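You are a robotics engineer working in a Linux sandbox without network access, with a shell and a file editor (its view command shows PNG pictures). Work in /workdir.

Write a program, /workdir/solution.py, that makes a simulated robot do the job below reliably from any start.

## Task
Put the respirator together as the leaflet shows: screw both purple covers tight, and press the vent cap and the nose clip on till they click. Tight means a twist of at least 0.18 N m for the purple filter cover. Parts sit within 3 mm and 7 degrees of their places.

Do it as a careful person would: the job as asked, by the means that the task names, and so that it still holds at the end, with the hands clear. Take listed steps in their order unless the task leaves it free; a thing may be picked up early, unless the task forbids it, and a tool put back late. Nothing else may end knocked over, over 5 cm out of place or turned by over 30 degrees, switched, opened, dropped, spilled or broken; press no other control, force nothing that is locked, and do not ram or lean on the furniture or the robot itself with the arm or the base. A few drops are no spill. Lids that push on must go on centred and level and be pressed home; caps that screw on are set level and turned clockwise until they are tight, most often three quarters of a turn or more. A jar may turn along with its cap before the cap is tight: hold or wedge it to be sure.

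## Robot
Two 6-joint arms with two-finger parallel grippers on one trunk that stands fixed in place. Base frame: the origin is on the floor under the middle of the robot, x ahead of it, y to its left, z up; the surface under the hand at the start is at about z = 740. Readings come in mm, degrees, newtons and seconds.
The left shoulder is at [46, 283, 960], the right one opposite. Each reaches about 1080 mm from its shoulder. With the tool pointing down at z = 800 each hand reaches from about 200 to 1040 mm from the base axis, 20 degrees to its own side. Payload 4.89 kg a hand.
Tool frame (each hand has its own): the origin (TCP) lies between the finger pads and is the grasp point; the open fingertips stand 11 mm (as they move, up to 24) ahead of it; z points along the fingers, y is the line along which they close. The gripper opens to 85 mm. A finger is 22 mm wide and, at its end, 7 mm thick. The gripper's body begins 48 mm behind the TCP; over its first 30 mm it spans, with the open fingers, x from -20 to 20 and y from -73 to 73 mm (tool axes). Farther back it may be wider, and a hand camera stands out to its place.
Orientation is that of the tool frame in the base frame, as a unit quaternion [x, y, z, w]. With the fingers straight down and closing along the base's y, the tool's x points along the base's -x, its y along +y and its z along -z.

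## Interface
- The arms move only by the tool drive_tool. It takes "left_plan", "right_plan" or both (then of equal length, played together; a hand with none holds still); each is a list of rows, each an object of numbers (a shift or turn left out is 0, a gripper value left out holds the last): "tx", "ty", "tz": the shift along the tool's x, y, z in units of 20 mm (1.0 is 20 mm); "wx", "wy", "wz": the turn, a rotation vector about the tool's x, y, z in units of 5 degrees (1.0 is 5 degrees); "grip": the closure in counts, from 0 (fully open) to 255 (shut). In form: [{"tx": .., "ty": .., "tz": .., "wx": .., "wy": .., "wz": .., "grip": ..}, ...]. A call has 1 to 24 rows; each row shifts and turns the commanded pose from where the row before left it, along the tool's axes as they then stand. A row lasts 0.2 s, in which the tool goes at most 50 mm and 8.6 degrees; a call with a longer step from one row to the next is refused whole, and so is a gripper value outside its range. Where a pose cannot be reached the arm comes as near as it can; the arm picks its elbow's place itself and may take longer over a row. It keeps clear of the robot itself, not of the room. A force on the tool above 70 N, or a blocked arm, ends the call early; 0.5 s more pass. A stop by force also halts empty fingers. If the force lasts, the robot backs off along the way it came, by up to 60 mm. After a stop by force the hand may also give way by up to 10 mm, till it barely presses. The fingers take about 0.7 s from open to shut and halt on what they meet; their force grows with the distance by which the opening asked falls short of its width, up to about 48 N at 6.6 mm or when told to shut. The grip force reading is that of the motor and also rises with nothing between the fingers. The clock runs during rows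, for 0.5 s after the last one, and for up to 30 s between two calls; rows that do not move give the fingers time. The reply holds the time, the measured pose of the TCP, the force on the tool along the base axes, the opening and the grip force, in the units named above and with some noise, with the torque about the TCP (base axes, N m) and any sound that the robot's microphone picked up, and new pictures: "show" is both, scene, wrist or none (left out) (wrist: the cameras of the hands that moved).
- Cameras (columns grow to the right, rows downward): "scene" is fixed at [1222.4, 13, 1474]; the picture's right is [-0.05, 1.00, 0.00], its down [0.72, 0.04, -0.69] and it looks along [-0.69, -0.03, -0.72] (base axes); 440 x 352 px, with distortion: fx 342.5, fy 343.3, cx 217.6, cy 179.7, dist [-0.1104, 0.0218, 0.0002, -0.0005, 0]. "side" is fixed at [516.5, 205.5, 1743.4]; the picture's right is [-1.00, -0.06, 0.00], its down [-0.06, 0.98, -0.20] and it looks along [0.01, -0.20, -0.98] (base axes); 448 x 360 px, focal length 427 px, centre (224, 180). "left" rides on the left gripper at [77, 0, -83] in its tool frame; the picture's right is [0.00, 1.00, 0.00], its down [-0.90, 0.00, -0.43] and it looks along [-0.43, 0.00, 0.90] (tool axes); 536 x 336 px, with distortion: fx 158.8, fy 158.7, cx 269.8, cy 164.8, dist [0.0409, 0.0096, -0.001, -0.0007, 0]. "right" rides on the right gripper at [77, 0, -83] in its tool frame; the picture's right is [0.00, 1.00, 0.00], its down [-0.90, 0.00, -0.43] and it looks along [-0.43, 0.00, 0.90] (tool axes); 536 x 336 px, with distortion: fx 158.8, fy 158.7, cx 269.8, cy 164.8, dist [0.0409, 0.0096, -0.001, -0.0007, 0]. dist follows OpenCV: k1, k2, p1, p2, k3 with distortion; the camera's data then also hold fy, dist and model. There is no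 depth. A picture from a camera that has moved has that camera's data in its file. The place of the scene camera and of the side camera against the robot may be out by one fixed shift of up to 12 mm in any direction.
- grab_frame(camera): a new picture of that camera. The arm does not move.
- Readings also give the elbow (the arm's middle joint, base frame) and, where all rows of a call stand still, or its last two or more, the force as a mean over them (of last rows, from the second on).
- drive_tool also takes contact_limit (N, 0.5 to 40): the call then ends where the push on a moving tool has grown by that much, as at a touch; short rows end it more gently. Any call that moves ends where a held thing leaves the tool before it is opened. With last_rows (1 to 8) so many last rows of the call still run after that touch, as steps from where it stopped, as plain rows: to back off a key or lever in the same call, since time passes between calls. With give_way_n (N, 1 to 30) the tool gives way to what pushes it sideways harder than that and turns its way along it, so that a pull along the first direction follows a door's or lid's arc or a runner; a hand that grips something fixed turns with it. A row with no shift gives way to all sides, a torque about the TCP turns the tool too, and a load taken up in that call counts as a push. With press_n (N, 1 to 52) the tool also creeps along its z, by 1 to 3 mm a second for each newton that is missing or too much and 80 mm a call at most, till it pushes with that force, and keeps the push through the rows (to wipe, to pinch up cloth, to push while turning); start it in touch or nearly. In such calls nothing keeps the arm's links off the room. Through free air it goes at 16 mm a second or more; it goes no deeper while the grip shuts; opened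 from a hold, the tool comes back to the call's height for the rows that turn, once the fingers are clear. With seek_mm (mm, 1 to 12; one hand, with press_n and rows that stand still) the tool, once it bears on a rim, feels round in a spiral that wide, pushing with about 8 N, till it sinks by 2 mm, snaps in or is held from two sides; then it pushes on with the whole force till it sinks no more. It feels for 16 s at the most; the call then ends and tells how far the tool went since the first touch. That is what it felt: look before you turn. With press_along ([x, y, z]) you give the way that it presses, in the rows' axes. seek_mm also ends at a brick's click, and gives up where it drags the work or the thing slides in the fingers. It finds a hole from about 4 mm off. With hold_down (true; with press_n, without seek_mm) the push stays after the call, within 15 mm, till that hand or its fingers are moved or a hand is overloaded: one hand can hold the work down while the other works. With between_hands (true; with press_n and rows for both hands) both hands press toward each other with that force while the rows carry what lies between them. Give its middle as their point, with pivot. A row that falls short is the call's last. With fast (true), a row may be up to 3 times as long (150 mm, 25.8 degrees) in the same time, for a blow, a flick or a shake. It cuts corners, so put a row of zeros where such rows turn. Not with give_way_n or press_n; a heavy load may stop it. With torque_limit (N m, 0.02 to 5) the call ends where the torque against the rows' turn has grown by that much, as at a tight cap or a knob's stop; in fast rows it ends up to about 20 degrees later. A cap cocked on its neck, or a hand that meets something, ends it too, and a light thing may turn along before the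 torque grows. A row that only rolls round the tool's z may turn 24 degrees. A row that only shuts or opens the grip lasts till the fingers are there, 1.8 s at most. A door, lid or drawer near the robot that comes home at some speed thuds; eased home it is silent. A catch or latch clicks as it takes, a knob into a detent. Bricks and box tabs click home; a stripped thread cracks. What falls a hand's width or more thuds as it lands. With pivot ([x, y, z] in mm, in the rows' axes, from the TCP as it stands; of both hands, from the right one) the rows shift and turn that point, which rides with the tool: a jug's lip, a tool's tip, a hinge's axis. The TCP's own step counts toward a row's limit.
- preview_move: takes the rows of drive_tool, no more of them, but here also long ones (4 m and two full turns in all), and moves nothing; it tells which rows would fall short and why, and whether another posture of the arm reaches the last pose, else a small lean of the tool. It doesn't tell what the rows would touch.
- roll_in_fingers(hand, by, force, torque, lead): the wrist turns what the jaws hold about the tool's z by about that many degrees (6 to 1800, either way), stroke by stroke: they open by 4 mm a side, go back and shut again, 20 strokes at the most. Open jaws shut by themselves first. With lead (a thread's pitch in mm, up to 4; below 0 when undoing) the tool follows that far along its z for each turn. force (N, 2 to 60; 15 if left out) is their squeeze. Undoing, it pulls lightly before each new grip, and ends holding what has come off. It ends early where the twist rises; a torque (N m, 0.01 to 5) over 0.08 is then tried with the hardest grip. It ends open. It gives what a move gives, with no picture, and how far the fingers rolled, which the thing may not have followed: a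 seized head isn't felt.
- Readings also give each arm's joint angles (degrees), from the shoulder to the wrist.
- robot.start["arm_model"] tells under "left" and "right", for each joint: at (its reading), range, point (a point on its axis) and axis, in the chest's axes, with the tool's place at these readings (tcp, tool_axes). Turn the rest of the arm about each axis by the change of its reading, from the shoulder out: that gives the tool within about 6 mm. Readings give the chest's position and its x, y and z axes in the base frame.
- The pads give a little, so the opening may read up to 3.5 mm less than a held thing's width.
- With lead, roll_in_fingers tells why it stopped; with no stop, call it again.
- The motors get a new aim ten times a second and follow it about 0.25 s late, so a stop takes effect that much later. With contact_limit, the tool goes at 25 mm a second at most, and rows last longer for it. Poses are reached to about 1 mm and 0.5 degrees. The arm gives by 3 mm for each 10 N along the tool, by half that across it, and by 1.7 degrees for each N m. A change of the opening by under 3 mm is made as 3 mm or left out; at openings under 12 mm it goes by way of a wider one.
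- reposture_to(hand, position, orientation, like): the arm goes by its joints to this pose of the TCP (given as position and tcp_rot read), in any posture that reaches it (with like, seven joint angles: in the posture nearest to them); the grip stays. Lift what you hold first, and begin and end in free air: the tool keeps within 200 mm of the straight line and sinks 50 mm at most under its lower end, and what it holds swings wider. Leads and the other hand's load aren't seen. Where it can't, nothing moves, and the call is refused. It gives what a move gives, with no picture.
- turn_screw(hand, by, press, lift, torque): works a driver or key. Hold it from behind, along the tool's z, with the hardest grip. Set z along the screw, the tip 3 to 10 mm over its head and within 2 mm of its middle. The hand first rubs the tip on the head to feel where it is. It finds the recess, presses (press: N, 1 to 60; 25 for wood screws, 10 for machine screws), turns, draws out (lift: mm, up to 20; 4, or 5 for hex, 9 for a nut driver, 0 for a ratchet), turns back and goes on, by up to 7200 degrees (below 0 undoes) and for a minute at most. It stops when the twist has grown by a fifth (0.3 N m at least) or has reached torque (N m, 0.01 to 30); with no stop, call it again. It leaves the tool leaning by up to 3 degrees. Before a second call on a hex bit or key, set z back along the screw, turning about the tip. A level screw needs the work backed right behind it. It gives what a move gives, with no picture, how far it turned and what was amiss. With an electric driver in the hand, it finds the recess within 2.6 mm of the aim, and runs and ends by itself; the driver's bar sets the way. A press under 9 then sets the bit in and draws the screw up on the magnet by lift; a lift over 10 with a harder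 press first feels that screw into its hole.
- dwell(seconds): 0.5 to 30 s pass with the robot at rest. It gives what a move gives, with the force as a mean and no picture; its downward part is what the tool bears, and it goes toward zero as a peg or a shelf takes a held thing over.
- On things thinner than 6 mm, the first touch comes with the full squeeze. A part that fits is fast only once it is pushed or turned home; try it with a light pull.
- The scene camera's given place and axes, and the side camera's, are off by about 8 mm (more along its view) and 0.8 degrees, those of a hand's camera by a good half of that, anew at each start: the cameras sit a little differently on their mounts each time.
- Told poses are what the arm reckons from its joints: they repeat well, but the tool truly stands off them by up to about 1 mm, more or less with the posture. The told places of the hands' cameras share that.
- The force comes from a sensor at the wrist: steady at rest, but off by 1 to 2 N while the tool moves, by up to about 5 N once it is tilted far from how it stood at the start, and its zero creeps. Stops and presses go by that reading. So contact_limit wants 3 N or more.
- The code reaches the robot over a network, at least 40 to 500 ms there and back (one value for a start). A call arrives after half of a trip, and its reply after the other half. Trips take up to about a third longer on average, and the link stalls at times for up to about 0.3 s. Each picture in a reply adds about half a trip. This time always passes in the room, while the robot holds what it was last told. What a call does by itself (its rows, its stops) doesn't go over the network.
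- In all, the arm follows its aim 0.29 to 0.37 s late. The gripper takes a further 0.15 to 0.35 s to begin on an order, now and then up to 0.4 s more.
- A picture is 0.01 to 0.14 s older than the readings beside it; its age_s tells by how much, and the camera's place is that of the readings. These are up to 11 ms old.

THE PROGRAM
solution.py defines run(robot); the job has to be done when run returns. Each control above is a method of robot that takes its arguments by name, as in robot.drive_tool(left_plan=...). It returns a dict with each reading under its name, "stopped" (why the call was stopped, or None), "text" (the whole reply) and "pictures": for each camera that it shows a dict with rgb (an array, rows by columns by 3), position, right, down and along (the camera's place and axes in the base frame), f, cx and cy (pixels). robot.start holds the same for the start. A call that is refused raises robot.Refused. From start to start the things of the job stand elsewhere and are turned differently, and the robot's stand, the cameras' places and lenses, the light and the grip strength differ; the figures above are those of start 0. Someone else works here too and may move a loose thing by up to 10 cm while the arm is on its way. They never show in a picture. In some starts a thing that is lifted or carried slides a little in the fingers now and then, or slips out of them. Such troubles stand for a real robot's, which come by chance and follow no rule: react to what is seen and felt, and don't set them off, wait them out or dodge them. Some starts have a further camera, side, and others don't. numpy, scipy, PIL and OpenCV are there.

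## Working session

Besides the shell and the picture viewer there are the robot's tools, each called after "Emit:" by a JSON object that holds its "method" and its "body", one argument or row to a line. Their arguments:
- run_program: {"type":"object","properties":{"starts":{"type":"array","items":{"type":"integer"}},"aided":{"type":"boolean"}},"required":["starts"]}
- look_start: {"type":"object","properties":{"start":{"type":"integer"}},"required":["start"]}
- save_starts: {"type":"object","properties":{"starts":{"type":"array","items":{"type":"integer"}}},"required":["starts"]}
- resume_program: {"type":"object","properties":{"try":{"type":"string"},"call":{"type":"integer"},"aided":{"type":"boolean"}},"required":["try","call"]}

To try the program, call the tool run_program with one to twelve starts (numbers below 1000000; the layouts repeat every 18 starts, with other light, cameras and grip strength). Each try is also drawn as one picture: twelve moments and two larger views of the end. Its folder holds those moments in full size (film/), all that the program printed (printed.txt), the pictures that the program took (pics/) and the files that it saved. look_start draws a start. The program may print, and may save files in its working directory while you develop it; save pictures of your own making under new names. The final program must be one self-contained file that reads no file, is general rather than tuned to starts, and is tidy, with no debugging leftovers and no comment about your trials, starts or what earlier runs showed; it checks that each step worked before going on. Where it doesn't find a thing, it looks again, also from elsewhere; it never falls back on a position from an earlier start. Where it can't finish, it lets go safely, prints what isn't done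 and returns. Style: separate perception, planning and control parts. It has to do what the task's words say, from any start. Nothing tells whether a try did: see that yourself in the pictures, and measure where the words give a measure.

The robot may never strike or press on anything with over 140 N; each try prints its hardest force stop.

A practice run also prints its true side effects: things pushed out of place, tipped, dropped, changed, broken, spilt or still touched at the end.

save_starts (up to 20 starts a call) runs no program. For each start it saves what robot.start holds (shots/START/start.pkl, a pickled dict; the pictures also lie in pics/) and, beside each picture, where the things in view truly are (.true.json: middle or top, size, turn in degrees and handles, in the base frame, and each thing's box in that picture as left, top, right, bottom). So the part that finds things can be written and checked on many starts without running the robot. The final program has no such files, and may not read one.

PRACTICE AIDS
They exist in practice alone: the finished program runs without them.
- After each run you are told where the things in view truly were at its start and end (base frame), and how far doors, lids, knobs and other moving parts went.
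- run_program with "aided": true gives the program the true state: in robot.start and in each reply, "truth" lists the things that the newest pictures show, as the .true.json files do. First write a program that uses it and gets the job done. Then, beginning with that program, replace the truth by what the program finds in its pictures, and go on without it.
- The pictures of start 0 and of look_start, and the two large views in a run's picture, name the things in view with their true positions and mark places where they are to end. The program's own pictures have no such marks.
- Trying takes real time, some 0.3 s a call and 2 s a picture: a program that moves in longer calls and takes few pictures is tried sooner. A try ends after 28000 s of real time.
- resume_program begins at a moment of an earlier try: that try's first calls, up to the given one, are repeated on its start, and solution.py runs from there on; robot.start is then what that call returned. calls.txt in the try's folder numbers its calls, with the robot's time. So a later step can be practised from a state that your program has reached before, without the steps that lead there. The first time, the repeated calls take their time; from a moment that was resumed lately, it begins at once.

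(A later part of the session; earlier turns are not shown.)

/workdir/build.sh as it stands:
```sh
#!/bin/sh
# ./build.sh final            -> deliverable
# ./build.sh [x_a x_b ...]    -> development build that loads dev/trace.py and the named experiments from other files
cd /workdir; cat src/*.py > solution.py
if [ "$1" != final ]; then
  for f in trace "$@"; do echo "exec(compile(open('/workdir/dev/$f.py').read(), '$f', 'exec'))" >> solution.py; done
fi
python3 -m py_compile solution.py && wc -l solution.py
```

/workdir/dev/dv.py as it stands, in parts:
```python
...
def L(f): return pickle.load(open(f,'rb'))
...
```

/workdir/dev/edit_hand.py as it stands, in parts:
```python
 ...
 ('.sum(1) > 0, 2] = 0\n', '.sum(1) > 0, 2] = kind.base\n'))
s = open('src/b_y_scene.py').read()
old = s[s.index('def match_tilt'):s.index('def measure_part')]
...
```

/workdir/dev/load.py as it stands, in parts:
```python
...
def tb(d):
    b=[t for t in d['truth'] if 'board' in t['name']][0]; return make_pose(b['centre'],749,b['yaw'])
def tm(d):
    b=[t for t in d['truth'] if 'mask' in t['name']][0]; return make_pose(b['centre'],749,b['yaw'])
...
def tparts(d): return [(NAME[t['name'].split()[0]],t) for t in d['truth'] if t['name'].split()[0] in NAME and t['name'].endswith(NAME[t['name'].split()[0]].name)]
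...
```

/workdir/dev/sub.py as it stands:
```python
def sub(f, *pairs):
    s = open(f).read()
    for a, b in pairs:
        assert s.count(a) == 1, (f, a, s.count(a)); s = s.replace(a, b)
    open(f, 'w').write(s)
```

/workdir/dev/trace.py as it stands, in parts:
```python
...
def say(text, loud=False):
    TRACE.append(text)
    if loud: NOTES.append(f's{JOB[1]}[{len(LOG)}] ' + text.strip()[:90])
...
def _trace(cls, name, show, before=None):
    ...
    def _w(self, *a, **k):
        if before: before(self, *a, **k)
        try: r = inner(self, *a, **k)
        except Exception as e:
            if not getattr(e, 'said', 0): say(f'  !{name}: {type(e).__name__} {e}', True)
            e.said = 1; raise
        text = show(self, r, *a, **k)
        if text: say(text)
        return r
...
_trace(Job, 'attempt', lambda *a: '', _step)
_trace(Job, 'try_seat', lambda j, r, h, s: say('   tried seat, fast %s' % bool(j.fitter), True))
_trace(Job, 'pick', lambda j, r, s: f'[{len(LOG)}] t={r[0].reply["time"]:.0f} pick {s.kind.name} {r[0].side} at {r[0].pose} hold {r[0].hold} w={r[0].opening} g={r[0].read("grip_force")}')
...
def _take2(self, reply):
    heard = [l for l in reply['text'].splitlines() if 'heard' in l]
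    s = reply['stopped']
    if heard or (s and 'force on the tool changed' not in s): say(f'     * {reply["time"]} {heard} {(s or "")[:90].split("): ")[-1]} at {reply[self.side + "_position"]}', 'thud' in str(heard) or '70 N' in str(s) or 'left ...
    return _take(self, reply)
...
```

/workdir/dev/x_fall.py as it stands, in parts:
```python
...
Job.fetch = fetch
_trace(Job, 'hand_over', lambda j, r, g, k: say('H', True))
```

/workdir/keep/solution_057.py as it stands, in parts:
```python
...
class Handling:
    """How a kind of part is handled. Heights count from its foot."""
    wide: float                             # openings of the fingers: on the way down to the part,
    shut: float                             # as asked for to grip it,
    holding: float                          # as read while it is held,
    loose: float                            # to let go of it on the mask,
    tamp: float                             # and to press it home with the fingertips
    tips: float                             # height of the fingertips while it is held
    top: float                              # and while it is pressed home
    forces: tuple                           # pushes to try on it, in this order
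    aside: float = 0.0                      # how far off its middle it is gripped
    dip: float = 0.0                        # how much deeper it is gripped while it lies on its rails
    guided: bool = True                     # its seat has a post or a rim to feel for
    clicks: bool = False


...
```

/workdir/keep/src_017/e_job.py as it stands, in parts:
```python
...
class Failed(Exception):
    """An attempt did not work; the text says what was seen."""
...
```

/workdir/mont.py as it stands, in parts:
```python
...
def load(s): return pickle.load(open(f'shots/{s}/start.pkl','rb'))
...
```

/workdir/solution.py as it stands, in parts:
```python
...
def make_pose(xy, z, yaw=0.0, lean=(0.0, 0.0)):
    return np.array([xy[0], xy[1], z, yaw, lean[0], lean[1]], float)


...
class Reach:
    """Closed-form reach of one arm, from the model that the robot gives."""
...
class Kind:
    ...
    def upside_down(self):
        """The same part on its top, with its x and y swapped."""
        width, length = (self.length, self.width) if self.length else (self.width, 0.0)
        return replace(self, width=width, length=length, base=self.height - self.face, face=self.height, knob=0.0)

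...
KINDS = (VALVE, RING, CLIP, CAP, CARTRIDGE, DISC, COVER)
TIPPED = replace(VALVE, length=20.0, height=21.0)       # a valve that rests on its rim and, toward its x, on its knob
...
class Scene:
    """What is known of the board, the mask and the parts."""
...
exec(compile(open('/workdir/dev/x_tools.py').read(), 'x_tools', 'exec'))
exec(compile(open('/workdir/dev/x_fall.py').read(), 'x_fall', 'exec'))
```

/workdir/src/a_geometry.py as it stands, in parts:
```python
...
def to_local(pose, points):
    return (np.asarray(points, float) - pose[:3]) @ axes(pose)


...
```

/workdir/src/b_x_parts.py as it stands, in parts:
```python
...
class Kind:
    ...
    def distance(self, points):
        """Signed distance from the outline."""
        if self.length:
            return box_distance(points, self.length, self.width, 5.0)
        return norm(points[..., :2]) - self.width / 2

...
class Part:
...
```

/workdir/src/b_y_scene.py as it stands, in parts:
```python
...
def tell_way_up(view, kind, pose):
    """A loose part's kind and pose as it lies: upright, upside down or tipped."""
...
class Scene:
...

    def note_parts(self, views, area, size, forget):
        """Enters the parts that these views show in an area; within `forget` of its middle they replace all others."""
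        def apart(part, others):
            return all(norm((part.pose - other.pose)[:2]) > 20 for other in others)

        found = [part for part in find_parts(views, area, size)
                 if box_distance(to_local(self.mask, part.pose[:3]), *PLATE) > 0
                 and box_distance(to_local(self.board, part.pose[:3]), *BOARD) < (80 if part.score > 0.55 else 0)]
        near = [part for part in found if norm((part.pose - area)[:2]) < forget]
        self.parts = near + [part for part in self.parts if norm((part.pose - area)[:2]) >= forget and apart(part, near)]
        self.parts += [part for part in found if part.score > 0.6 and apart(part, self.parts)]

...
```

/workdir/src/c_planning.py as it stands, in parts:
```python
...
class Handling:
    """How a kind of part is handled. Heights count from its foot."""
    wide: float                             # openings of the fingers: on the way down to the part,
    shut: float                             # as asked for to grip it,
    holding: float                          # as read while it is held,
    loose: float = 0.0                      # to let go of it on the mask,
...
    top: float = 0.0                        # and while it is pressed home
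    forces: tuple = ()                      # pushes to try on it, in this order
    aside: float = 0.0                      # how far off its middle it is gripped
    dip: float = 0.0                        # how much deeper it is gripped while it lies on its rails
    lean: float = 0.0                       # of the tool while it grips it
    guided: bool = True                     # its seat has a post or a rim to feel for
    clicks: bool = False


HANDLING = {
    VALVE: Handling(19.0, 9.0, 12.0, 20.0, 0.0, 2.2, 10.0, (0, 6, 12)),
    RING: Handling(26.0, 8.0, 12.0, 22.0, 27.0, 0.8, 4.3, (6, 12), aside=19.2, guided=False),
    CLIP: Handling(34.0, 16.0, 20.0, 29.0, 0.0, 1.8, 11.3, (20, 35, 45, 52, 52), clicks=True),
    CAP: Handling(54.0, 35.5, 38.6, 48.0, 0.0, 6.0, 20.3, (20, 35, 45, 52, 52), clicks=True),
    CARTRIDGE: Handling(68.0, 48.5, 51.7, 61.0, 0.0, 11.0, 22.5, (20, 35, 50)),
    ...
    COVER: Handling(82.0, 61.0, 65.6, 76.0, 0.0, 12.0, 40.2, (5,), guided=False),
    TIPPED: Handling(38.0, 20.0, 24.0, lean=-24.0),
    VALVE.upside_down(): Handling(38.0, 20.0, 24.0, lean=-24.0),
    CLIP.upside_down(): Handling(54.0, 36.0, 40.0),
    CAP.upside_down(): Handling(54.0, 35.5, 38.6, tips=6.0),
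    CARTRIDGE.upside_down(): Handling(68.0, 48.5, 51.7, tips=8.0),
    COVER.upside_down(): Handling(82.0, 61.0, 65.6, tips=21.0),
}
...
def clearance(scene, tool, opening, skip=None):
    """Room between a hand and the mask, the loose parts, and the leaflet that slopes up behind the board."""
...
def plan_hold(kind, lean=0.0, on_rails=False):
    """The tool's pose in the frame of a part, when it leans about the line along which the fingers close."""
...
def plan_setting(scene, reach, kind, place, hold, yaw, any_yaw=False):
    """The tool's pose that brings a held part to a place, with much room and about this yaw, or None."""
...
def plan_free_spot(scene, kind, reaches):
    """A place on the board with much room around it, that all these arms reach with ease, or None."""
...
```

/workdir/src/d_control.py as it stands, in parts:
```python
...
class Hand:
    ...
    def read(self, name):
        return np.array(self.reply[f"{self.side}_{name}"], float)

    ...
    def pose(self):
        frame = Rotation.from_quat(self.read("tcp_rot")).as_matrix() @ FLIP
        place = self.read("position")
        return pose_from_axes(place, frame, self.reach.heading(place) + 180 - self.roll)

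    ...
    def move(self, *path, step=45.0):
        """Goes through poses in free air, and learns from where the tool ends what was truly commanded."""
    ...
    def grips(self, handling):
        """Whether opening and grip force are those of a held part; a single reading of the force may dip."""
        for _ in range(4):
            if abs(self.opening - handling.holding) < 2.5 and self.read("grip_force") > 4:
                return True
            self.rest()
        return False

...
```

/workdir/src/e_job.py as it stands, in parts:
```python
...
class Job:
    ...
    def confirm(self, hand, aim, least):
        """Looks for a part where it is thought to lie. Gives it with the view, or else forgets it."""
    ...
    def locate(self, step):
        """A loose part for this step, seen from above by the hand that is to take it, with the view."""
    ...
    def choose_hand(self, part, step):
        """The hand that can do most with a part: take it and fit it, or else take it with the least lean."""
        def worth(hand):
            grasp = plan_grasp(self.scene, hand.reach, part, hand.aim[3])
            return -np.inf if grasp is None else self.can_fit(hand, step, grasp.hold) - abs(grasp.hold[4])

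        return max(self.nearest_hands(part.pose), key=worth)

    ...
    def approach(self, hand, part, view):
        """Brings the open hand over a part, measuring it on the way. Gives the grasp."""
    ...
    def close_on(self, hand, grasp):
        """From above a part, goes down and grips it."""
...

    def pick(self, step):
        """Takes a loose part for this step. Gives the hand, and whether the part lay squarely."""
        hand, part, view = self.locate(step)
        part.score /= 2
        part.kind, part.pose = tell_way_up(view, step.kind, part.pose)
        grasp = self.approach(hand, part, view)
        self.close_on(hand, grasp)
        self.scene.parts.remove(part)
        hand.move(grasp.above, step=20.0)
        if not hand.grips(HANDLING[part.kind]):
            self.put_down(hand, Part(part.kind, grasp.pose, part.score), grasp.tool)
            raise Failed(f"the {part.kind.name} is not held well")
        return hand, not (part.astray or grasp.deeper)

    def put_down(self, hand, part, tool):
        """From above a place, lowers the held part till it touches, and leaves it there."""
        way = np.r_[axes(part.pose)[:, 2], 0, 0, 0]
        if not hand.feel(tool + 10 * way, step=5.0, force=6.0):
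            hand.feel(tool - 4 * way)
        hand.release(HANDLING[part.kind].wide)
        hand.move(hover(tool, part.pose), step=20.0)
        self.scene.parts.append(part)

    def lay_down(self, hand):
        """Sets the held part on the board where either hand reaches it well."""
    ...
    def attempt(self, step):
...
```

View /workdir/view/a.png

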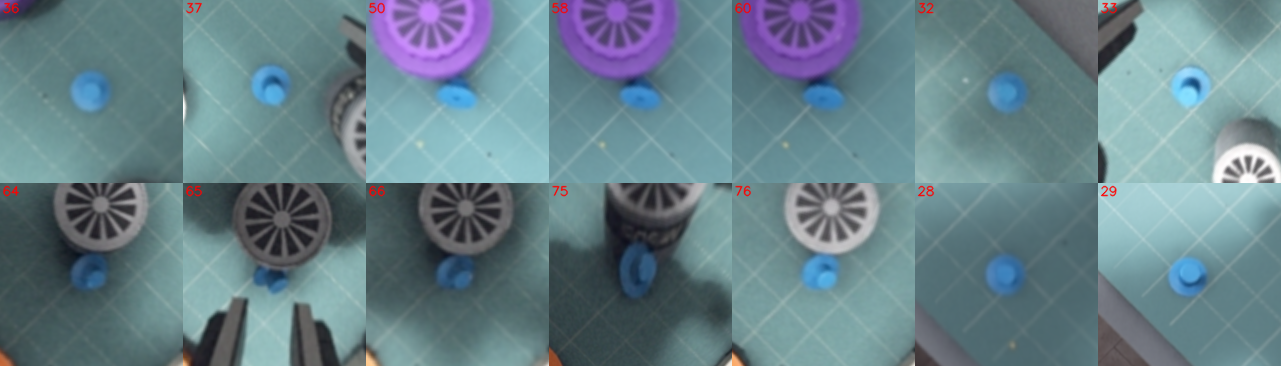

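```bash
cd /workdir; python3 - <<'EOF'
exec(open('dev/sub.py').read())
s=open('src/e_job.py').read()
old=s[s.index('    def pick(self, step):'):s.index('    def put_down(')]
sub('src/e_job.py', (old, '''    def take(self, hand, part, view):
        """Picks up a loose part that this view shows, and tells whether it lay squarely."""
        part.score /= 2
        part.kind, part.pose = tell_way_up(view, part.kind, part.pose)
        grasp = self.approach(hand, part, view)
        self.close_on(hand, grasp)
        self.scene.parts.remove(part)
        hand.move(grasp.above, step=20.0)
        if not hand.grips(HANDLING[part.kind]):
            self.put_down(hand, Part(part.kind, grasp.pose, part.score), grasp.tool)
            raise Failed(f"the {part.kind.name} is not held well")
        return not (part.astray or grasp.deeper)

    def pick(self, step):
        """Takes a loose part for this step. Gives the hand, and whether the part lay squarely.

        Where that fails for a part that lies against another, the other is moved away for the next attempt.
        """
        hand, part, view = self.locate(step)
        try:
            return hand, self.take(hand, part, view)
        except Failed:
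            other = self.scene.next_to(part)
            if other:
                hand = self.choose_hand(other, step)
                found = self.confirm(hand, other, 0.4)
                if found:
                    self.take(hand, *found)
                    self.lay_down(hand)
            raise

'''))
sub('src/b_y_scene.py', ('''    def note_parts(self''', '''    def next_to(self, part):
        """The loose part that another loose one touches or nearly touches, if any."""
        gaps = {other: other.kind.distance(to_local(other.pose, part.pose[:3])) - part.kind.width / 2
                for other in self.parts if other is not part and part in self.parts}
        return min((other for other in gaps if gaps[other] < 15), key=gaps.get, default=None)

    def note_parts(self'''))
sub('dev/x_fall.py', ("_trace(Job, 'hand_over'", "_trace(Scene, 'next_to', lambda s, r, p: r and say('ROOM ' + r.kind.name, True))\n_trace(Job, 'hand_over'"))
sub('dev/trace.py', ("say('   tried seat, fast %s' % bool(j.fitter), True)", "say('   tried seat, fast %s' % bool(j.fitter), bool(j.fitter))"),
 ("if not getattr(e, 'said', 0): say(f'  !{name}: {type(e).__name__} {e}', True)", "if not getattr(e, 'said', 0): say(f'  !{e}'.replace('the ', ''), 'injected' not in str(e))"),
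 ("'thud' in str(heard) or '70 N' in str(s)", "'passed its limit' in str(s)"))
EOF
cat > dev/judge.py <<'EOF'
import sys,glob
for f in sorted(glob.glob(f'runs/{sys.argv[1]}_*/printed.txt')): print(f, open(f).read()[:1500])
EOF
./build.sh x_tools x_fall; awk 'length>122{print FILENAME": "FNR}' src/*.py
```

```text
1608 solution.py
```

Emit:
{"method": "run_program", "body": {
  "starts": [1,8,12,17,5,14],
  "aided": true
}}

```text
start 1: the program ran to its end; ended at 957 s after 527 calls; force stops 0; side effects: none; picture: runs/067_start1/film.png
truly, at the start (base frame, mm): respirator mask middle [783.0, -42.0, 789.0], turned -115.0 degrees; blue valve disc middle [895.0, 31.0, 754.0], turned -107.0 degrees; blue valve disc middle [454.0, -58.0, 751.0], turned 72.0 degrees; blue valve disc middle [438.0, -153.0, 754.0], turned -154.0 degrees; orange sealing ring middle [755.0, 136.0, 759.0], turned -135.0 degrees; grey filter cartridge middle [639.0, -165.0, 762.0], turned -119.0 degrees; white filter disc middle [851.0, 175.0, 759.0], turned -135.0 degrees; orange sealing ring middle [543.0, -76.0, 759.0], turned -135.0 degrees; grey filter cartridge middle [710.0, -229.0, 762.0], turned 120.0 degrees; white filter disc middle [504.0, -172.0, 759.0], turned -135.0 degrees; purple filter cover middle [890.0, 259.0, 769.0], turned 175.0 degrees; purple filter cover middle [550.0, -320.0, 769.0], turned 10.0 degrees; silver vent cap middle [1018.0, 54.0, 759.0], turned -17.0 degrees; yellow nose clip middle [651.0, 47.0, 755.0], turned -62.0 degrees; leaflet middle [906.0, -268.0, 873.0], turned -134.0 degrees; teal project board middle [716.0, -37.0, 748.0], turned -135.0 degrees
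truly, at the end (base frame, mm): respirator mask middle [783.0, -42.0, 789.0], turned -115.0 degrees; blue valve disc middle [763.0, -83.0, 822.0], turned -65.0 degrees; blue valve disc middle [802.0, 0.0, 822.0], turned 80.0 degrees; blue valve disc middle [735.0, -20.0, 824.0], turned -32.0 degrees; orange sealing ring middle [763.0, -84.0, 819.0], turned -99.0 degrees; grey filter cartridge middle [639.0, -165.0, 762.0], turned -119.0 degrees; white filter disc middle [851.0, 175.0, 759.0], turned -135.0 degrees; orange sealing ring middle [802.0, -1.0, 819.0], turned -137.0 degrees; grey filter cartridge middle [710.0, -229.0, 762.0], turned 120.0 degrees; white filter disc middle [608.0, -5.0, 751.0], turned -128.0 degrees; purple filter cover middle [890.0, 259.0, 769.0], turned 175.0 degrees; purple filter cover middle [550.0, -320.0, 769.0], turned 10.0 degrees; silver vent cap middle [1018.0, 54.0, 759.0], turned -17.0 degrees; yellow nose clip middle [498.0, -200.0, 769.0], turned -112.0 degrees
Stopped: the nose clip is not where it was seen. Not done: nose clip (nose), vent cap (vent), filter cartridge (first cup), filter cartridge (second cup), filter disc (first cup), filter disc (second cup), filter cover (first cup), filter cover (second cup).
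last step 5 cpu 66 pics 103 | s0[32] DROP blue 119/55 | s0[38] * 307.0 ['heard: thud'] the held thing left the tool; the commanded pose is now th at [620 | s0[38] !part left fingers | s2[57] DROP blue 0/32 | s5[78] DROP yellow 90/14 | s5[81] ROOM filter disc | s5[83] !nose clip can't be reached | s5[84] ROOM nose clip | s5[86] !nose clip can't be reached | s5[88] !fingers met something over nose clip | s5[89] ROOM nose clip | s5[91] !nose clip can't be reached | s5[93] ROOM nose clip | s5[95] !nose clip is not where it was seen | s5[97] ROOM nose clip | s5[99] !nose clip is not where it was seen | s5[101] ROOM nose clip | s5[103] !nose clip is not where it was seen

start 8: the program ran to its end; ended at 876 s after 539 calls; force stops 0; side effects: none; picture: runs/067_start8/film.png
truly, at the start (base frame, mm): respirator mask middle [710.0, -111.0, 789.0], turned -135.0 degrees; blue valve disc middle [713.0, 188.0, 754.0], turned 141.0 degrees; blue valve disc middle [493.0, -18.0, 752.0], turned -119.0 degrees; blue valve disc middle [400.0, -168.0, 754.0], turned 145.0 degrees; orange sealing ring middle [713.0, 97.0, 759.0], turned -135.0 degrees; grey filter cartridge middle [849.0, -63.0, 762.0], turned -46.0 degrees; white filter disc middle [809.0, 137.0, 759.0], turned -135.0 degrees; orange sealing ring middle [502.0, -115.0, 759.0], turned -135.0 degrees; grey filter cartridge middle [614.0, -256.0, 762.0], turned 28.0 degrees; white filter disc middle [463.0, -211.0, 759.0], turned -135.0 degrees; purple filter cover middle [769.0, 25.0, 769.0], turned 65.0 degrees; purple filter cover middle [383.0, -261.0, 769.0], turned -43.0 degrees; silver vent cap middle [658.0, 17.0, 759.0], turned 166.0 degrees; yellow nose clip middle [562.0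, -56.0, 755.0], turned 43.0 degrees; leaflet middle [875.0, -320.0, 873.0], turned -130.0 degrees; teal project board middle [675.0, -76.0, 748.0], turned -135.0 degrees
truly, at the end (base frame, mm): respirator mask middle [710.0, -111.0, 789.0], turned -135.0 degrees; blue valve disc middle [742.0, -79.0, 822.0], turned -97.0 degrees; grey filter cartridge middle [480.0, -265.0, 775.0], turned 174.0 degrees; white filter disc middle [809.0, 137.0, 759.0], turned -135.0 degrees; orange sealing ring middle [743.0, -80.0, 819.0], turned -136.0 degrees; grey filter cartridge middle [679.0, -144.0, 835.0], turned 28.0 degrees; white filter disc middle [463.0, -211.0, 759.0], turned -135.0 degrees; purple filter cover middle [769.0, 25.0, 769.0], turned 65.0 degrees; purple filter cover middle [383.0, -261.0, 769.0], turned -43.0 degrees; silver vent cap middle [673.0, -74.0, 824.0], turned 177.0 degrees; yellow nose clip middle [743.0, -144.0, 817.0], turned 45.0 degrees
Stopped: no loose filter cartridge is in sight. Not done: filter cartridge (second cup), filter disc (first cup), filter disc (second cup), filter cover (first cup), filter cover (second cup).
last step 8 cpu 94 pics 112 | s1[37] DROP blue 0/26 | s7[71] !filter cartridge is not where it was seen | s8[82] DROP grey 90/5 | s8[98] !no loose filter cartridge is in sight | s8[112] !no loose filter cartridge is in sight

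start 12: the program ran to its end; ended at 1485 s after 697 calls; force stops 0; side effects: none; picture: runs/067_start12/film.png
truly, at the start (base frame, mm): respirator mask middle [716.0, -108.0, 789.0], turned -135.0 degrees; blue valve disc middle [758.0, 189.0, 754.0], turned -157.0 degrees; blue valve disc middle [904.0, -22.0, 754.0], turned 78.0 degrees; blue valve disc middle [679.0, -243.0, 754.0], turned -118.0 degrees; orange sealing ring middle [720.0, 100.0, 759.0], turned -135.0 degrees; grey filter cartridge middle [805.0, -2.0, 762.0], turned -150.0 degrees; white filter disc middle [815.0, 139.0, 759.0], turned -135.0 degrees; orange sealing ring middle [508.0, -112.0, 759.0], turned -135.0 degrees; grey filter cartridge middle [582.0, -216.0, 762.0], turned -125.0 degrees; white filter disc middle [469.0, -207.0, 759.0], turned -135.0 degrees; purple filter cover middle [834.0, 222.0, 769.0], turned -133.0 degrees; purple filter cover middle [406.0, -171.0, 769.0], turned -45.0 degrees; silver vent cap middle [964.0, 96.0, 759.0], turned -76.0 degrees; yellow nose clip middle [590.0, -371.0, 755.0], turned 50.0 degrees; leaflet middle [846.0, -316.0, 873.0], turned -135.0 degrees; teal project board middle [681.0, -73.0, 748.0], turned -135.0 degrees
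truly, at the end (base frame, mm): respirator mask middle [716.0, -108.0, 789.0], turned -135.0 degrees; blue valve disc middle [749.0, -76.0, 822.0], turned 70.0 degrees; orange sealing ring middle [749.0, -76.0, 819.0], turned -100.0 degrees; grey filter cartridge middle [621.0, -380.0, 773.0], turned -27.0 degrees; white filter disc middle [815.0, 139.0, 759.0], turned -135.0 degrees; grey filter cartridge middle [685.0, -141.0, 835.0], turned -130.0 degrees; white filter disc middle [449.0, -194.0, 758.0], turned -130.0 degrees; purple filter cover middle [834.0, 222.0, 769.0], turned -133.0 degrees; purple filter cover middle [401.0, -168.0, 769.0], turned -41.0 degrees; silver vent cap middle [680.0, -71.0, 824.0], turned -117.0 degrees; yellow nose clip middle [749.0, -141.0, 817.0], turned 45.0 degrees
Stopped: no loose filter cartridge is in sight. Not done: filter cartridge (second cup), filter disc (first cup), filter disc (second cup), filter cover (first cup), filter cover (second cup).
last step 8 cpu 115 pics 132 | s0[30] DROP blue 0/32 | s2[48] DROP blue 0/30 | s6[76] DROP silver 180/18 | s6[80] H | s7[87] DROP grey 0/32 | s8[102] DROP grey 98/221 | s8[118] !no loose filter cartridge is in sight | s8[132] !no loose filter cartridge is in sight

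start 17: the program ran to its end; ended at 999 s after 624 calls; force stops 0; side effects: none; picture: runs/067_start17/film.png
truly, at the start (base frame, mm): respirator mask middle [752.0, -2.0, 789.0], turned -135.0 degrees; blue valve disc middle [649.0, 127.0, 754.0], turned 143.0 degrees; blue valve disc middle [576.0, -168.0, 754.0], turned -60.0 degrees; blue valve disc middle [502.0, -184.0, 754.0], turned 103.0 degrees; orange sealing ring middle [755.0, 206.0, 759.0], turned -135.0 degrees; grey filter cartridge middle [875.0, 342.0, 762.0], turned -163.0 degrees; white filter disc middle [851.0, 245.0, 759.0], turned -135.0 degrees; orange sealing ring middle [543.0, -6.0, 759.0], turned -135.0 degrees; grey filter cartridge middle [629.0, -120.0, 762.0], turned -158.0 degrees; white filter disc middle [504.0, -101.0, 759.0], turned -135.0 degrees; purple filter cover middle [945.0, 112.0, 769.0], turned -158.0 degrees; purple filter cover middle [548.0, -252.0, 769.0], turned -46.0 degrees; silver vent cap middle [840.0, 123.0, 759.0], turned -68.0 degrees; yellow nose clip middle [436.0, -127.0, 755.0], turned -90.0 degrees; leaflet middle [880.0, -240.0, 873.0], turned -139.0 degrees; teal project board middle [716.0, 33.0, 748.0], turned -135.0 degrees
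truly, at the end (base frame, mm): respirator mask middle [750.0, -4.0, 789.0], turned -134.0 degrees; blue valve disc middle [782.0, 29.0, 822.0], turned -36.0 degrees; blue valve disc middle [718.0, -37.0, 822.0], turned -64.0 degrees; blue valve disc middle [712.0, 32.0, 824.0], turned -145.0 degrees; orange sealing ring middle [782.0, 29.0, 819.0], turned -136.0 degrees; grey filter cartridge middle [875.0, 342.0, 762.0], turned -163.0 degrees; white filter disc middle [851.0, 245.0, 759.0], turned -135.0 degrees; orange sealing ring middle [718.0, -37.0, 819.0], turned -28.0 degrees; grey filter cartridge middle [629.0, -119.0, 762.0], turned -158.0 degrees; white filter disc middle [504.0, -101.0, 759.0], turned -135.0 degrees; purple filter cover middle [946.0, 113.0, 769.0], turned -158.0 degrees; purple filter cover middle [548.0, -252.0, 769.0], turned -46.0 degrees; silver vent cap middle [840.0, 123.0, 759.0], turned -68.0 degrees; yellow nose clip middle [572.0, -64.0, 769.0], turned 102.0 degrees
Stopped: the fingers did not close on the nose clip. Not done: nose clip (nose), vent cap (vent), filter cartridge (first cup), filter cartridge (second cup), filter disc (first cup), filter disc (second cup), filter cover (first cup), filter cover (second cup).
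last step 5 cpu 84 pics 112 | s0[30] DROP blue 180/3 | s1[39] * 274.8 ['heard: thud'] the held thing left the tool; the commanded pose is now th at [610 | s1[39] !part left fingers | s2[52] DROP blue 119/46 | s2[60] !valve disc is not where it was seen | s3[70] * 567.9 [] the held thing left the tool; the commanded pose is now the at [702.2, -23.7, 9 | s3[70] !part left fingers | s5[88] DROP yellow 90/15 | s5[92] !fingers did not close on nose clip | s5[93] ROOM nose clip | s5[95] !fingers did not close on nose clip | s5[96] ROOM nose clip | s5[98] !nose clip can't be reached | s5[99] ROOM nose clip | s5[101] !fingers did not close on nose clip | s5[104] ROOM nose clip | s5[106] !nose clip can't be reached | s5[108] ROOM nose clip | s5[109] !nose clip can't be reached | s5[110] ROOM nose clip | s5[112] !fingers did not close on nose clip

start 5: the program ran to its end; ended at 865 s after 518 calls; force stops 0; side effects: resp vent on the floor; picture: runs/067_start5/film.png
truly, at the start (base frame, mm): respirator mask middle [746.0, -33.0, 789.0], turned 130.0 degrees; blue valve disc middle [617.0, 88.0, 754.0], turned -154.0 degrees; blue valve disc middle [744.0, 276.0, 754.0], turned -118.0 degrees; blue valve disc middle [559.0, -101.0, 754.0], turned 151.0 degrees; orange sealing ring middle [720.0, 171.0, 759.0], turned -135.0 degrees; grey filter cartridge middle [791.0, 100.0, 762.0], turned -135.0 degrees; white filter disc middle [815.0, 210.0, 759.0], turned -135.0 degrees; orange sealing ring middle [508.0, -41.0, 759.0], turned -135.0 degrees; grey filter cartridge middle [617.0, -156.0, 762.0], turned -172.0 degrees; white filter disc middle [469.0, -136.0, 759.0], turned -135.0 degrees; purple filter cover middle [932.0, 105.0,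 769.0], turned -31.0 degrees; purple filter cover middle [531.0, -295.0, 769.0], turned 29.0 degrees; silver vent cap middle [667.0, 213.0, 759.0], turned -176.0 degrees; yellow nose clip middle [592.0, -228.0, 755.0], turned 164.0 degrees; teal project board middle [681.0, -2.0, 748.0], turned -135.0 degrees
truly, at the end (base frame, mm): respirator mask middle [747.0, -32.0, 789.0], turned 131.0 degrees; blue valve disc middle [717.0, 2.0, 822.0], turned -147.0 degrees; blue valve disc middle [777.0, -67.0, 822.0], turned -114.0 degrees; blue valve disc middle [786.0, 1.0, 824.0], turned -75.0 degrees; orange sealing ring middle [717.0, 2.0, 819.0], turned -128.0 degrees; grey filter cartridge middle [791.0, 100.0, 762.0], turned -135.0 degrees; white filter disc middle [815.0, 210.0, 759.0], turned -135.0 degrees; orange sealing ring middle [776.0, -68.0, 819.0], turned -137.0 degrees; grey filter cartridge middle [617.0, -156.0, 762.0], turned -172.0 degrees; white filter disc middle [469.0, -136.0, 759.0], turned -135.0 degrees; purple filter cover middle [932.0, 105.0, 769.0], turned -30.0 degrees; purple filter cover middle [531.0, -295.0, 769.0], turned 29.0 degrees; silver vent cap middle [1279.0, 618.0, 20.0], turned -119.0 degrees; yellow nose clip middle [712.0, -62.0, 817.0], turned 131.0 degrees
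Stopped: no loose vent cap is in sight. Not done: vent cap (vent), filter cartridge (first cup), filter cartridge (second cup), filter disc (first cup), filter disc (second cup), filter cover (first cup), filter cover (second cup).
last step 6 cpu 91 pics 106 | s1[35] DROP blue 0/35 | s5[61] * 474.2 [] the held thing left the tool; the commanded pose is now the at [591.7, -227.9,  | s5[61] !part left fingers | s5[65] DROP yellow 180/13 | s5[69] H | s6[76] DROP silver 90/980 | s6[92] !no loose vent cap is in sight | s6[106] !no loose vent cap is in sight

start 14: the program ran to its end; ended at 639 s after 402 calls; force stops 0; side effects: none; picture: runs/067_start14/film.png
truly, at the start (base frame, mm): respirator mask middle [716.0, -108.0, 789.0], turned -135.0 degrees; blue valve disc middle [614.0, -156.0, 754.0], turned -4.0 degrees; blue valve disc middle [468.0, -40.0, 750.0], turned 130.0 degrees; blue valve disc middle [540.0, -54.0, 754.0], turned -60.0 degrees; orange sealing ring middle [720.0, 100.0, 759.0], turned -135.0 degrees; grey filter cartridge middle [637.0, 21.0, 762.0], turned 116.0 degrees; white filter disc middle [815.0, 139.0, 759.0], turned -135.0 degrees; orange sealing ring middle [508.0, -112.0, 759.0], turned -135.0 degrees; grey filter cartridge middle [421.0, -260.0, 762.0], turned 66.0 degrees; white filter disc middle [469.0, -207.0, 759.0], turned -135.0 degrees; purple filter cover middle [955.0, 133.0, 769.0], turned -75.0 degrees; purple filter cover middle [381.0, -172.0, 769.0], turned -28.0 degrees; silver vent cap middle [862.0, -8.0, 759.0], turned 28.0 degrees; yellow nose clip middle [588.0, -367.0, 755.0], turned 166.0 degrees; teal project board middle [681.0, -73.0, 748.0], turned -135.0 degrees
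truly, at the end (base frame, mm): respirator mask middle [716.0, -108.0, 789.0], turned -135.0 degrees; blue valve disc middle [684.0, -141.0, 822.0], turned -3.0 degrees; blue valve disc middle [748.0, -76.0, 822.0], turned 136.0 degrees; blue valve disc middle [679.0, -72.0, 824.0], turned -174.0 degrees; orange sealing ring middle [683.0, -140.0, 819.0], turned -122.0 degrees; grey filter cartridge middle [637.0, 21.0, 762.0], turned 116.0 degrees; white filter disc middle [815.0, 139.0, 759.0], turned -135.0 degrees; orange sealing ring middle [748.0, -76.0, 819.0], turned -136.0 degrees; grey filter cartridge middle [584.0, -256.0, 762.0], turned 62.0 degrees; white filter disc middle [469.0, -207.0, 759.0], turned -135.0 degrees; purple filter cover middle [955.0, 133.0, 769.0], turned -75.0 degrees; purple filter cover middle [381.0, -172.0, 769.0], turned -28.0 degrees; silver vent cap middle [862.0, -8.0, 759.0], turned 28.0 degrees; yellow nose clip middle [448.0, -272.0, 759.0], turned 174.0 degrees
Stopped: the nose clip is not where it was seen. Not done: nose clip (nose), vent cap (vent), filter cartridge (first cup), filter cartridge (second cup), filter disc (first cup), filter disc (second cup), filter cover (first cup), filter cover (second cup).
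last step 5 cpu 53 pics 84 | s1[35] DROP blue 0/45 | s5[62] DROP yellow 84/21 | s5[66] ROOM filter cartridge | s5[68] !nose clip can't be reached | s5[70] !nose clip can't be reached | s5[71] ROOM nose clip | s5[73] !nose clip can't be reached | s5[75] !nose clip can't be reached | s5[77] ROOM filter cover | s5[79] !nose clip can't be reached | s5[82] !fingers did not close on nose clip | s5[84] !nose clip is not where it was seen
```

```bash
cd /workdir; python3 - <<'EOF'
exec(open('dev/sub.py').read())
sub('src/c_planning.py', ('    loose: float = 0.0                      #', '    loose: float                            #'),
 ('TIPPED: Handling(38.0, 20.0, 24.0, lean', 'TIPPED: Handling(38.0, 20.0, 24.0, 38.0, lean'),
 ('VALVE.upside_down(): Handling(38.0, 20.0, 24.0, lean', 'VALVE.upside_down(): Handling(38.0, 20.0, 24.0, 38.0, lean'),
 ('Handling(54.0, 36.0, 40.0)', 'Handling(54.0, 36.0, 40.0, 54.0)'),
 ('Handling(54.0, 35.5, 38.6, tips', 'Handling(54.0, 35.5, 38.6, 54.0, tips'),
 ('Handling(68.0, 48.5, 51.7, tips', 'Handling(68.0, 48.5, 51.7, 68.0, tips'),
 ('Handling(82.0, 61.0, 65.6, tips', 'Handling(82.0, 61.0, 65.6, 82.0, tips'),
 ('# to let go of it on the mask,', '# to let go of it in its place,'))
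EOF
cat > dev/t_b.py <<'EOF'
exec(open('dev/load.py').read())
from collections import defaultdict
R=defaultdict(list); seen=set()
for f in sorted(glob.glob('runs/*/data.pkl'),reverse=True):
    n=int(f.split('start')[1].split('/')[0])%18
    if n in seen: continue
    try: d=L(f)['start']; ps=tparts(d); sc=Scene(tb(d)); sc.mask=tm(d)
    except Exception: continue
    if len(ps)<12: continue
    seen.add(n); rs=[Reach(d,s) for s in('right','left')]
    sc.parts=[Part(k,make_pose(t['centre'],749+k.stand,t['yaw'])) for k,t in ps]; sc.rails=[p.pose[:3] for p in sc.parts if p.kind.stand]; allp=list(sc.parts)
    for k in KINDS+(TIPPED,COVER.upside_down()):
        own=next(p for p in allp if p.kind.name==k.name); sc.parts=[p for p in allp if p is not own]
        spot=plan_free_spot(sc,k,rs)
        for r in rs:
            for lean in ((0,20) if k is not TIPPED else (52,)):
                tool=None if spot is None else plan_setting(sc,r,k,spot,plan_hold(VALVE if k is TIPPED else k,lean),180,any_yaw=True)
                R[k.name+'*'*k.fallen].append(-99 if tool is None else clearance(sc,tool,HANDLING[k].holding))
print(len(seen)); [print(k,np.sort(v)[:4].round(1)) for k,v in R.items()]
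EOF
python3 dev/t_b.py; ./build.sh final; awk 'length>122{print FILENAME": "FNR}' solution.py; python3 -m pyflakes solution.py 2>&1 | head; diff keep/solution_057.py solution.py | grep '^>' | cut -c3-; mkdir -p keep/src_068; cp src/* keep/src_068/; cp solution.py keep/solution_068.py; md5sum solution.py
```

```text
18
valve disc [6.8 6.8 8.5 8.5]
sealing ring [6. 6. 6. 6.]
nose clip [8. 8. 8. 8.]
vent cap [ 8.4  8.4  8.4 10.9]
filter cartridge [10.6 10.6 13.2 13.2]
filter disc [5.2 5.2 5.2 7.8]
filter cover [ 6.2  6.2 10.  10. ]
valve disc* [6.3 6.3 6.6 7.3]
filter cover* [13.  13.  13.8 13.8]
1605 solution.py
python3.13: No module named pyflakes
from dataclasses import dataclass, replace
from itertools import product
        """Length that the arm has to spare at this pose, outward or inward; far below zero past the wrist's roll."""
        wrist = self._wrist(pose)[0]
        return min(self.span - norm(wrist), norm(wrist[:2]) - 140 - norm(pose[4:]))
    """A kind of part. Its outline runs from `base` to `face` above its foot."""
    holes: tuple = ()                       # places along its x at which its underside has holes
    base: float = 0.0
    fallen: bool = False                    # it does not stand on its foot
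    def upside_down(self):
        """The same part on its top, with its x and y swapped."""
        width, length = (self.length, self.width) if self.length else (self.width, 0.0)
        return replace(self, width=width, length=length, base=self.height - self.face, face=self.height, knob=0.0,
                       fallen=True)

VALVE = Kind("valve disc", 3, "blue", 24.0, 1.7, 11.0, holes=(0.0,), knob=12.0)
CLIP = Kind("nose clip", 1, "warm", 20.0, 11.0, 12.0, length=40.0, holes=(-9.0, 9.0))
COVER = Kind("filter cover", 2, "purple", 65.4, 28.0, 41.0, spokes=(9.0, 21.0), knob=48.0)
TIPPED = replace(VALVE, length=20.0, height=21.0, fallen=True)      # resting on its rim and, toward its x, its knob
    """A part's silhouette: its base where its side faces the camera, and its face elsewhere."""
    points[((eye - points) * normals).sum(1) > 0, 2] = kind.base
def match_valve(view, near, span=56.0):
    """The tilt at which a valve best fits a view from above, and a level pose at its foot with x toward its knob."""
    points = grid(near, span, span, 1.0, VALVE.width / 3)
    colours = view.sample(view.project(points))
    blue = (colours[..., 2] - colours[..., 1]) / level(colours) - (view.board[2] - view.board[1]) / level(view.board)
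    blue = np.clip(blue / max(np.percentile(blue, 95), 0.01), 0, 1).astype(np.float32)
    discs = [(z, (VALVE.width if z <= VALVE.face else VALVE.knob) / 2) for z in np.arange(0, VALVE.height, 0.5)]
    matches = []
    for tilt, yaw in product((0, 30, 60), range(0, 360, 12)):
        offsets, (cos, sin) = grid(make_pose((0, 0), 0, -yaw), span, span, 1.0), bearing(tilt)
        inside = np.any([np.hypot((offsets[..., 0] - z * sin) / cos, offsets[..., 1]) < r for z, r in discs], axis=0)
        around = cv2.dilate(inside.astype(np.uint8), np.ones((9, 9))) > inside
        scores = (mean_over(blue, inside) - mean_over(blue, around)) * (norm(offsets) < 14)
        matches.append((scores.max(), tilt, make_pose(points.reshape(-1, 3)[scores.argmax()], near[2], near[3] + yaw)))
    return max(matches, key=lambda match: match[0])[1:]


def shows_underside(view, kind, pose):
    """Whether a view from above shows a level part without the slots of its top, or with the holes of its underside."""
    def light(radius, x=0.0):
        points = circle(radius, kind.height)[0][None] + [x, 0, 0]
        return view.brightness(view.sample(view.project(to_world(pose, points))))[0]

    if kind.spokes:
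        return norm(np.fft.rfft(light(np.mean(kind.spokes)), norm="forward")[8:17]) < 0.03
    return max(light(0.7, x).mean() - light(5.0, x).mean() for x in kind.holes) < -0.25


def tell_way_up(view, kind, pose):
    """A loose part's kind and pose as it lies: upright, upside down or tipped."""
    if kind.thin:
        return kind, pose
    overturned, share = fit_part([view], kind.upside_down(), pose + 90 * YAW, [X, Y])
    if kind is VALVE and max(share, fit_part([view], kind, pose, [X, Y])[1]) < 0.8:
        tilt, tipped = match_valve(view, pose)
        if tilt > 45:
            return TIPPED, tipped
    return (kind.upside_down(), overturned) if shows_underside(view, kind, overturned - 90 * YAW) else (kind, pose)


    if part.astray or part.kind is TIPPED:  # it has just been measured in another way
    def next_to(self, part):
        """The loose part that another loose one touches or nearly touches, if any."""
        gaps = {other: other.kind.distance(to_local(other.pose, part.pose[:3])) - part.kind.width / 2
                for other in self.parts if other is not part and part in self.parts}
        return min((other for other in gaps if gaps[other] < 15), key=gaps.get, default=None)

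SLANT = 52.0                                # lean of the tool that sets a fallen valve down to topple toward its foot
    loose: float                            # to let go of it in its place,
    tamp: float = 0.0                       # and to press it home with the fingertips
    tips: float = 1.8                       # height of the fingertips while it is held
    top: float = 0.0                        # and while it is pressed home
    forces: tuple = ()                      # pushes to try on it, in this order
    lean: float = 0.0                       # of the tool while it grips it
    TIPPED: Handling(38.0, 20.0, 24.0, 38.0, lean=-24.0),
    VALVE.upside_down(): Handling(38.0, 20.0, 24.0, 38.0, lean=-24.0),
    CLIP.upside_down(): Handling(54.0, 36.0, 40.0, 54.0),
    CAP.upside_down(): Handling(54.0, 35.5, 38.6, 54.0, tips=6.0),
    CARTRIDGE.upside_down(): Handling(68.0, 48.5, 51.7, 68.0, tips=8.0),
    COVER.upside_down(): Handling(82.0, 61.0, 65.6, 82.0, tips=21.0),
    body = [circle(radius, z, 24)[0] for radius, z in [(20, -48), (36, -64)] + [(52, z) for z in range(-80, -250, -20)]]
    return np.vstack([points, camera, *body, circle(150, -250, 16)[0]])
    lean += handling.lean
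        return [turned_to(pose, yaw) for yaw in reach.yaws(pose, pose[3], 360 if kind is TIPPED else 180)]
def plan_handover(reach, kind, hold):
    """Where an arm holds out an upside-down part of this kind, and how the other hand takes it from its top.

    The two hands meet head on, with their fingers crossed. Their line is skew, since a wrist locks pointing sideways.
    """
    side = np.sign(reach.base[1])
    yaw = 180 + 60 * side
    offered = make_pose((reach.base[0] + 400, 0), TABLE + 440, yaw, 115 * bearing(yaw))
    foot = to_world(offered, kind.height * UP)
    upright = make_pose(foot, foot[2], yaw - 90 * side, -65 * bearing(yaw))
    return compose(offered, hold), Grasp(kind, upright, plan_hold(kind))


        self.hold = None                            # the tool's pose in the frame of the part that it holds,
        self.held = None                            # and that part's kind
            return part.kind.name == aim.kind.name and norm((part.pose - aim.pose)[:2]) < 30
                aim = max((part for part in scene.parts if part.kind.name == step.kind.name), key=promise, default=None)
        hand.hold, hand.held = np.r_[x, grasp.hold[1], z, grasp.hold[3:]], kind
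    def take(self, hand, part, view):
        """Picks up a loose part that this view shows, and tells whether it lay squarely."""
        part.kind, part.pose = tell_way_up(view, part.kind, part.pose)
        return not (part.astray or grasp.deeper)

    def pick(self, step):
        """Takes a loose part for this step. Gives the hand, and whether the part lay squarely.

        Where that fails for a part that lies against another, the other is moved away for the next attempt.
        """
        hand, part, view = self.locate(step)
        try:
            return hand, self.take(hand, part, view)
        except Failed:
            other = self.scene.next_to(part)
            if other:
                hand = self.choose_hand(other, step)
                found = self.confirm(hand, other, 0.4)
                if found:
                    self.take(hand, *found)
                    self.lay_down(hand)
            raise
    def lay_down(self, hand):
        scene, kind = self.scene, hand.held
        if tool is None or clearance(scene, tool, hand.opening) < 0:
    def hand_over(self, giver, kind):
        """Passes an upside-down part to the other hand, which then holds it upright. Gives that hand."""
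        taker = next(hand for hand in self.hands if hand is not giver)
        offer, grasp = plan_handover(giver.reach, kind, giver.hold)
        self.go(giver, offer * (X + Y + Z + YAW))
        giver.settle(offer)
        self.working = [taker, giver]
        taker.grip(HANDLING[kind].wide)
        taker.move(hover(grasp.above, grasp.pose), grasp.above)
        self.close_on(taker, grasp)
        giver.release(HANDLING[giver.held].wide)
        giver.move(hover(offer, offer), step=20.0)
        return taker

    def pick_upright(self, step):
        """As `pick`, but a part that has fallen over is first laid down the right way up."""
        for _ in range(5):
            hand, square = self.pick(step)
            if not hand.held.fallen:
                return hand, square
            if step.kind is VALVE:
                hand.hold = plan_hold(VALVE, SLANT)
            elif not hand.hold[4]:
                hand = self.hand_over(hand, step.kind)
            self.lay_down(hand)
        raise Failed(f"the {step.kind.name} does not stay upright")

        hand, square = self.pick_upright(step)
            self.lay_down(hand)
            hand, _ = self.pick_upright(step)
            self.lay_down(hand)
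                    self.lay_down(hand)
281e7220e996b0b022e7603da9c04470  solution.py
```

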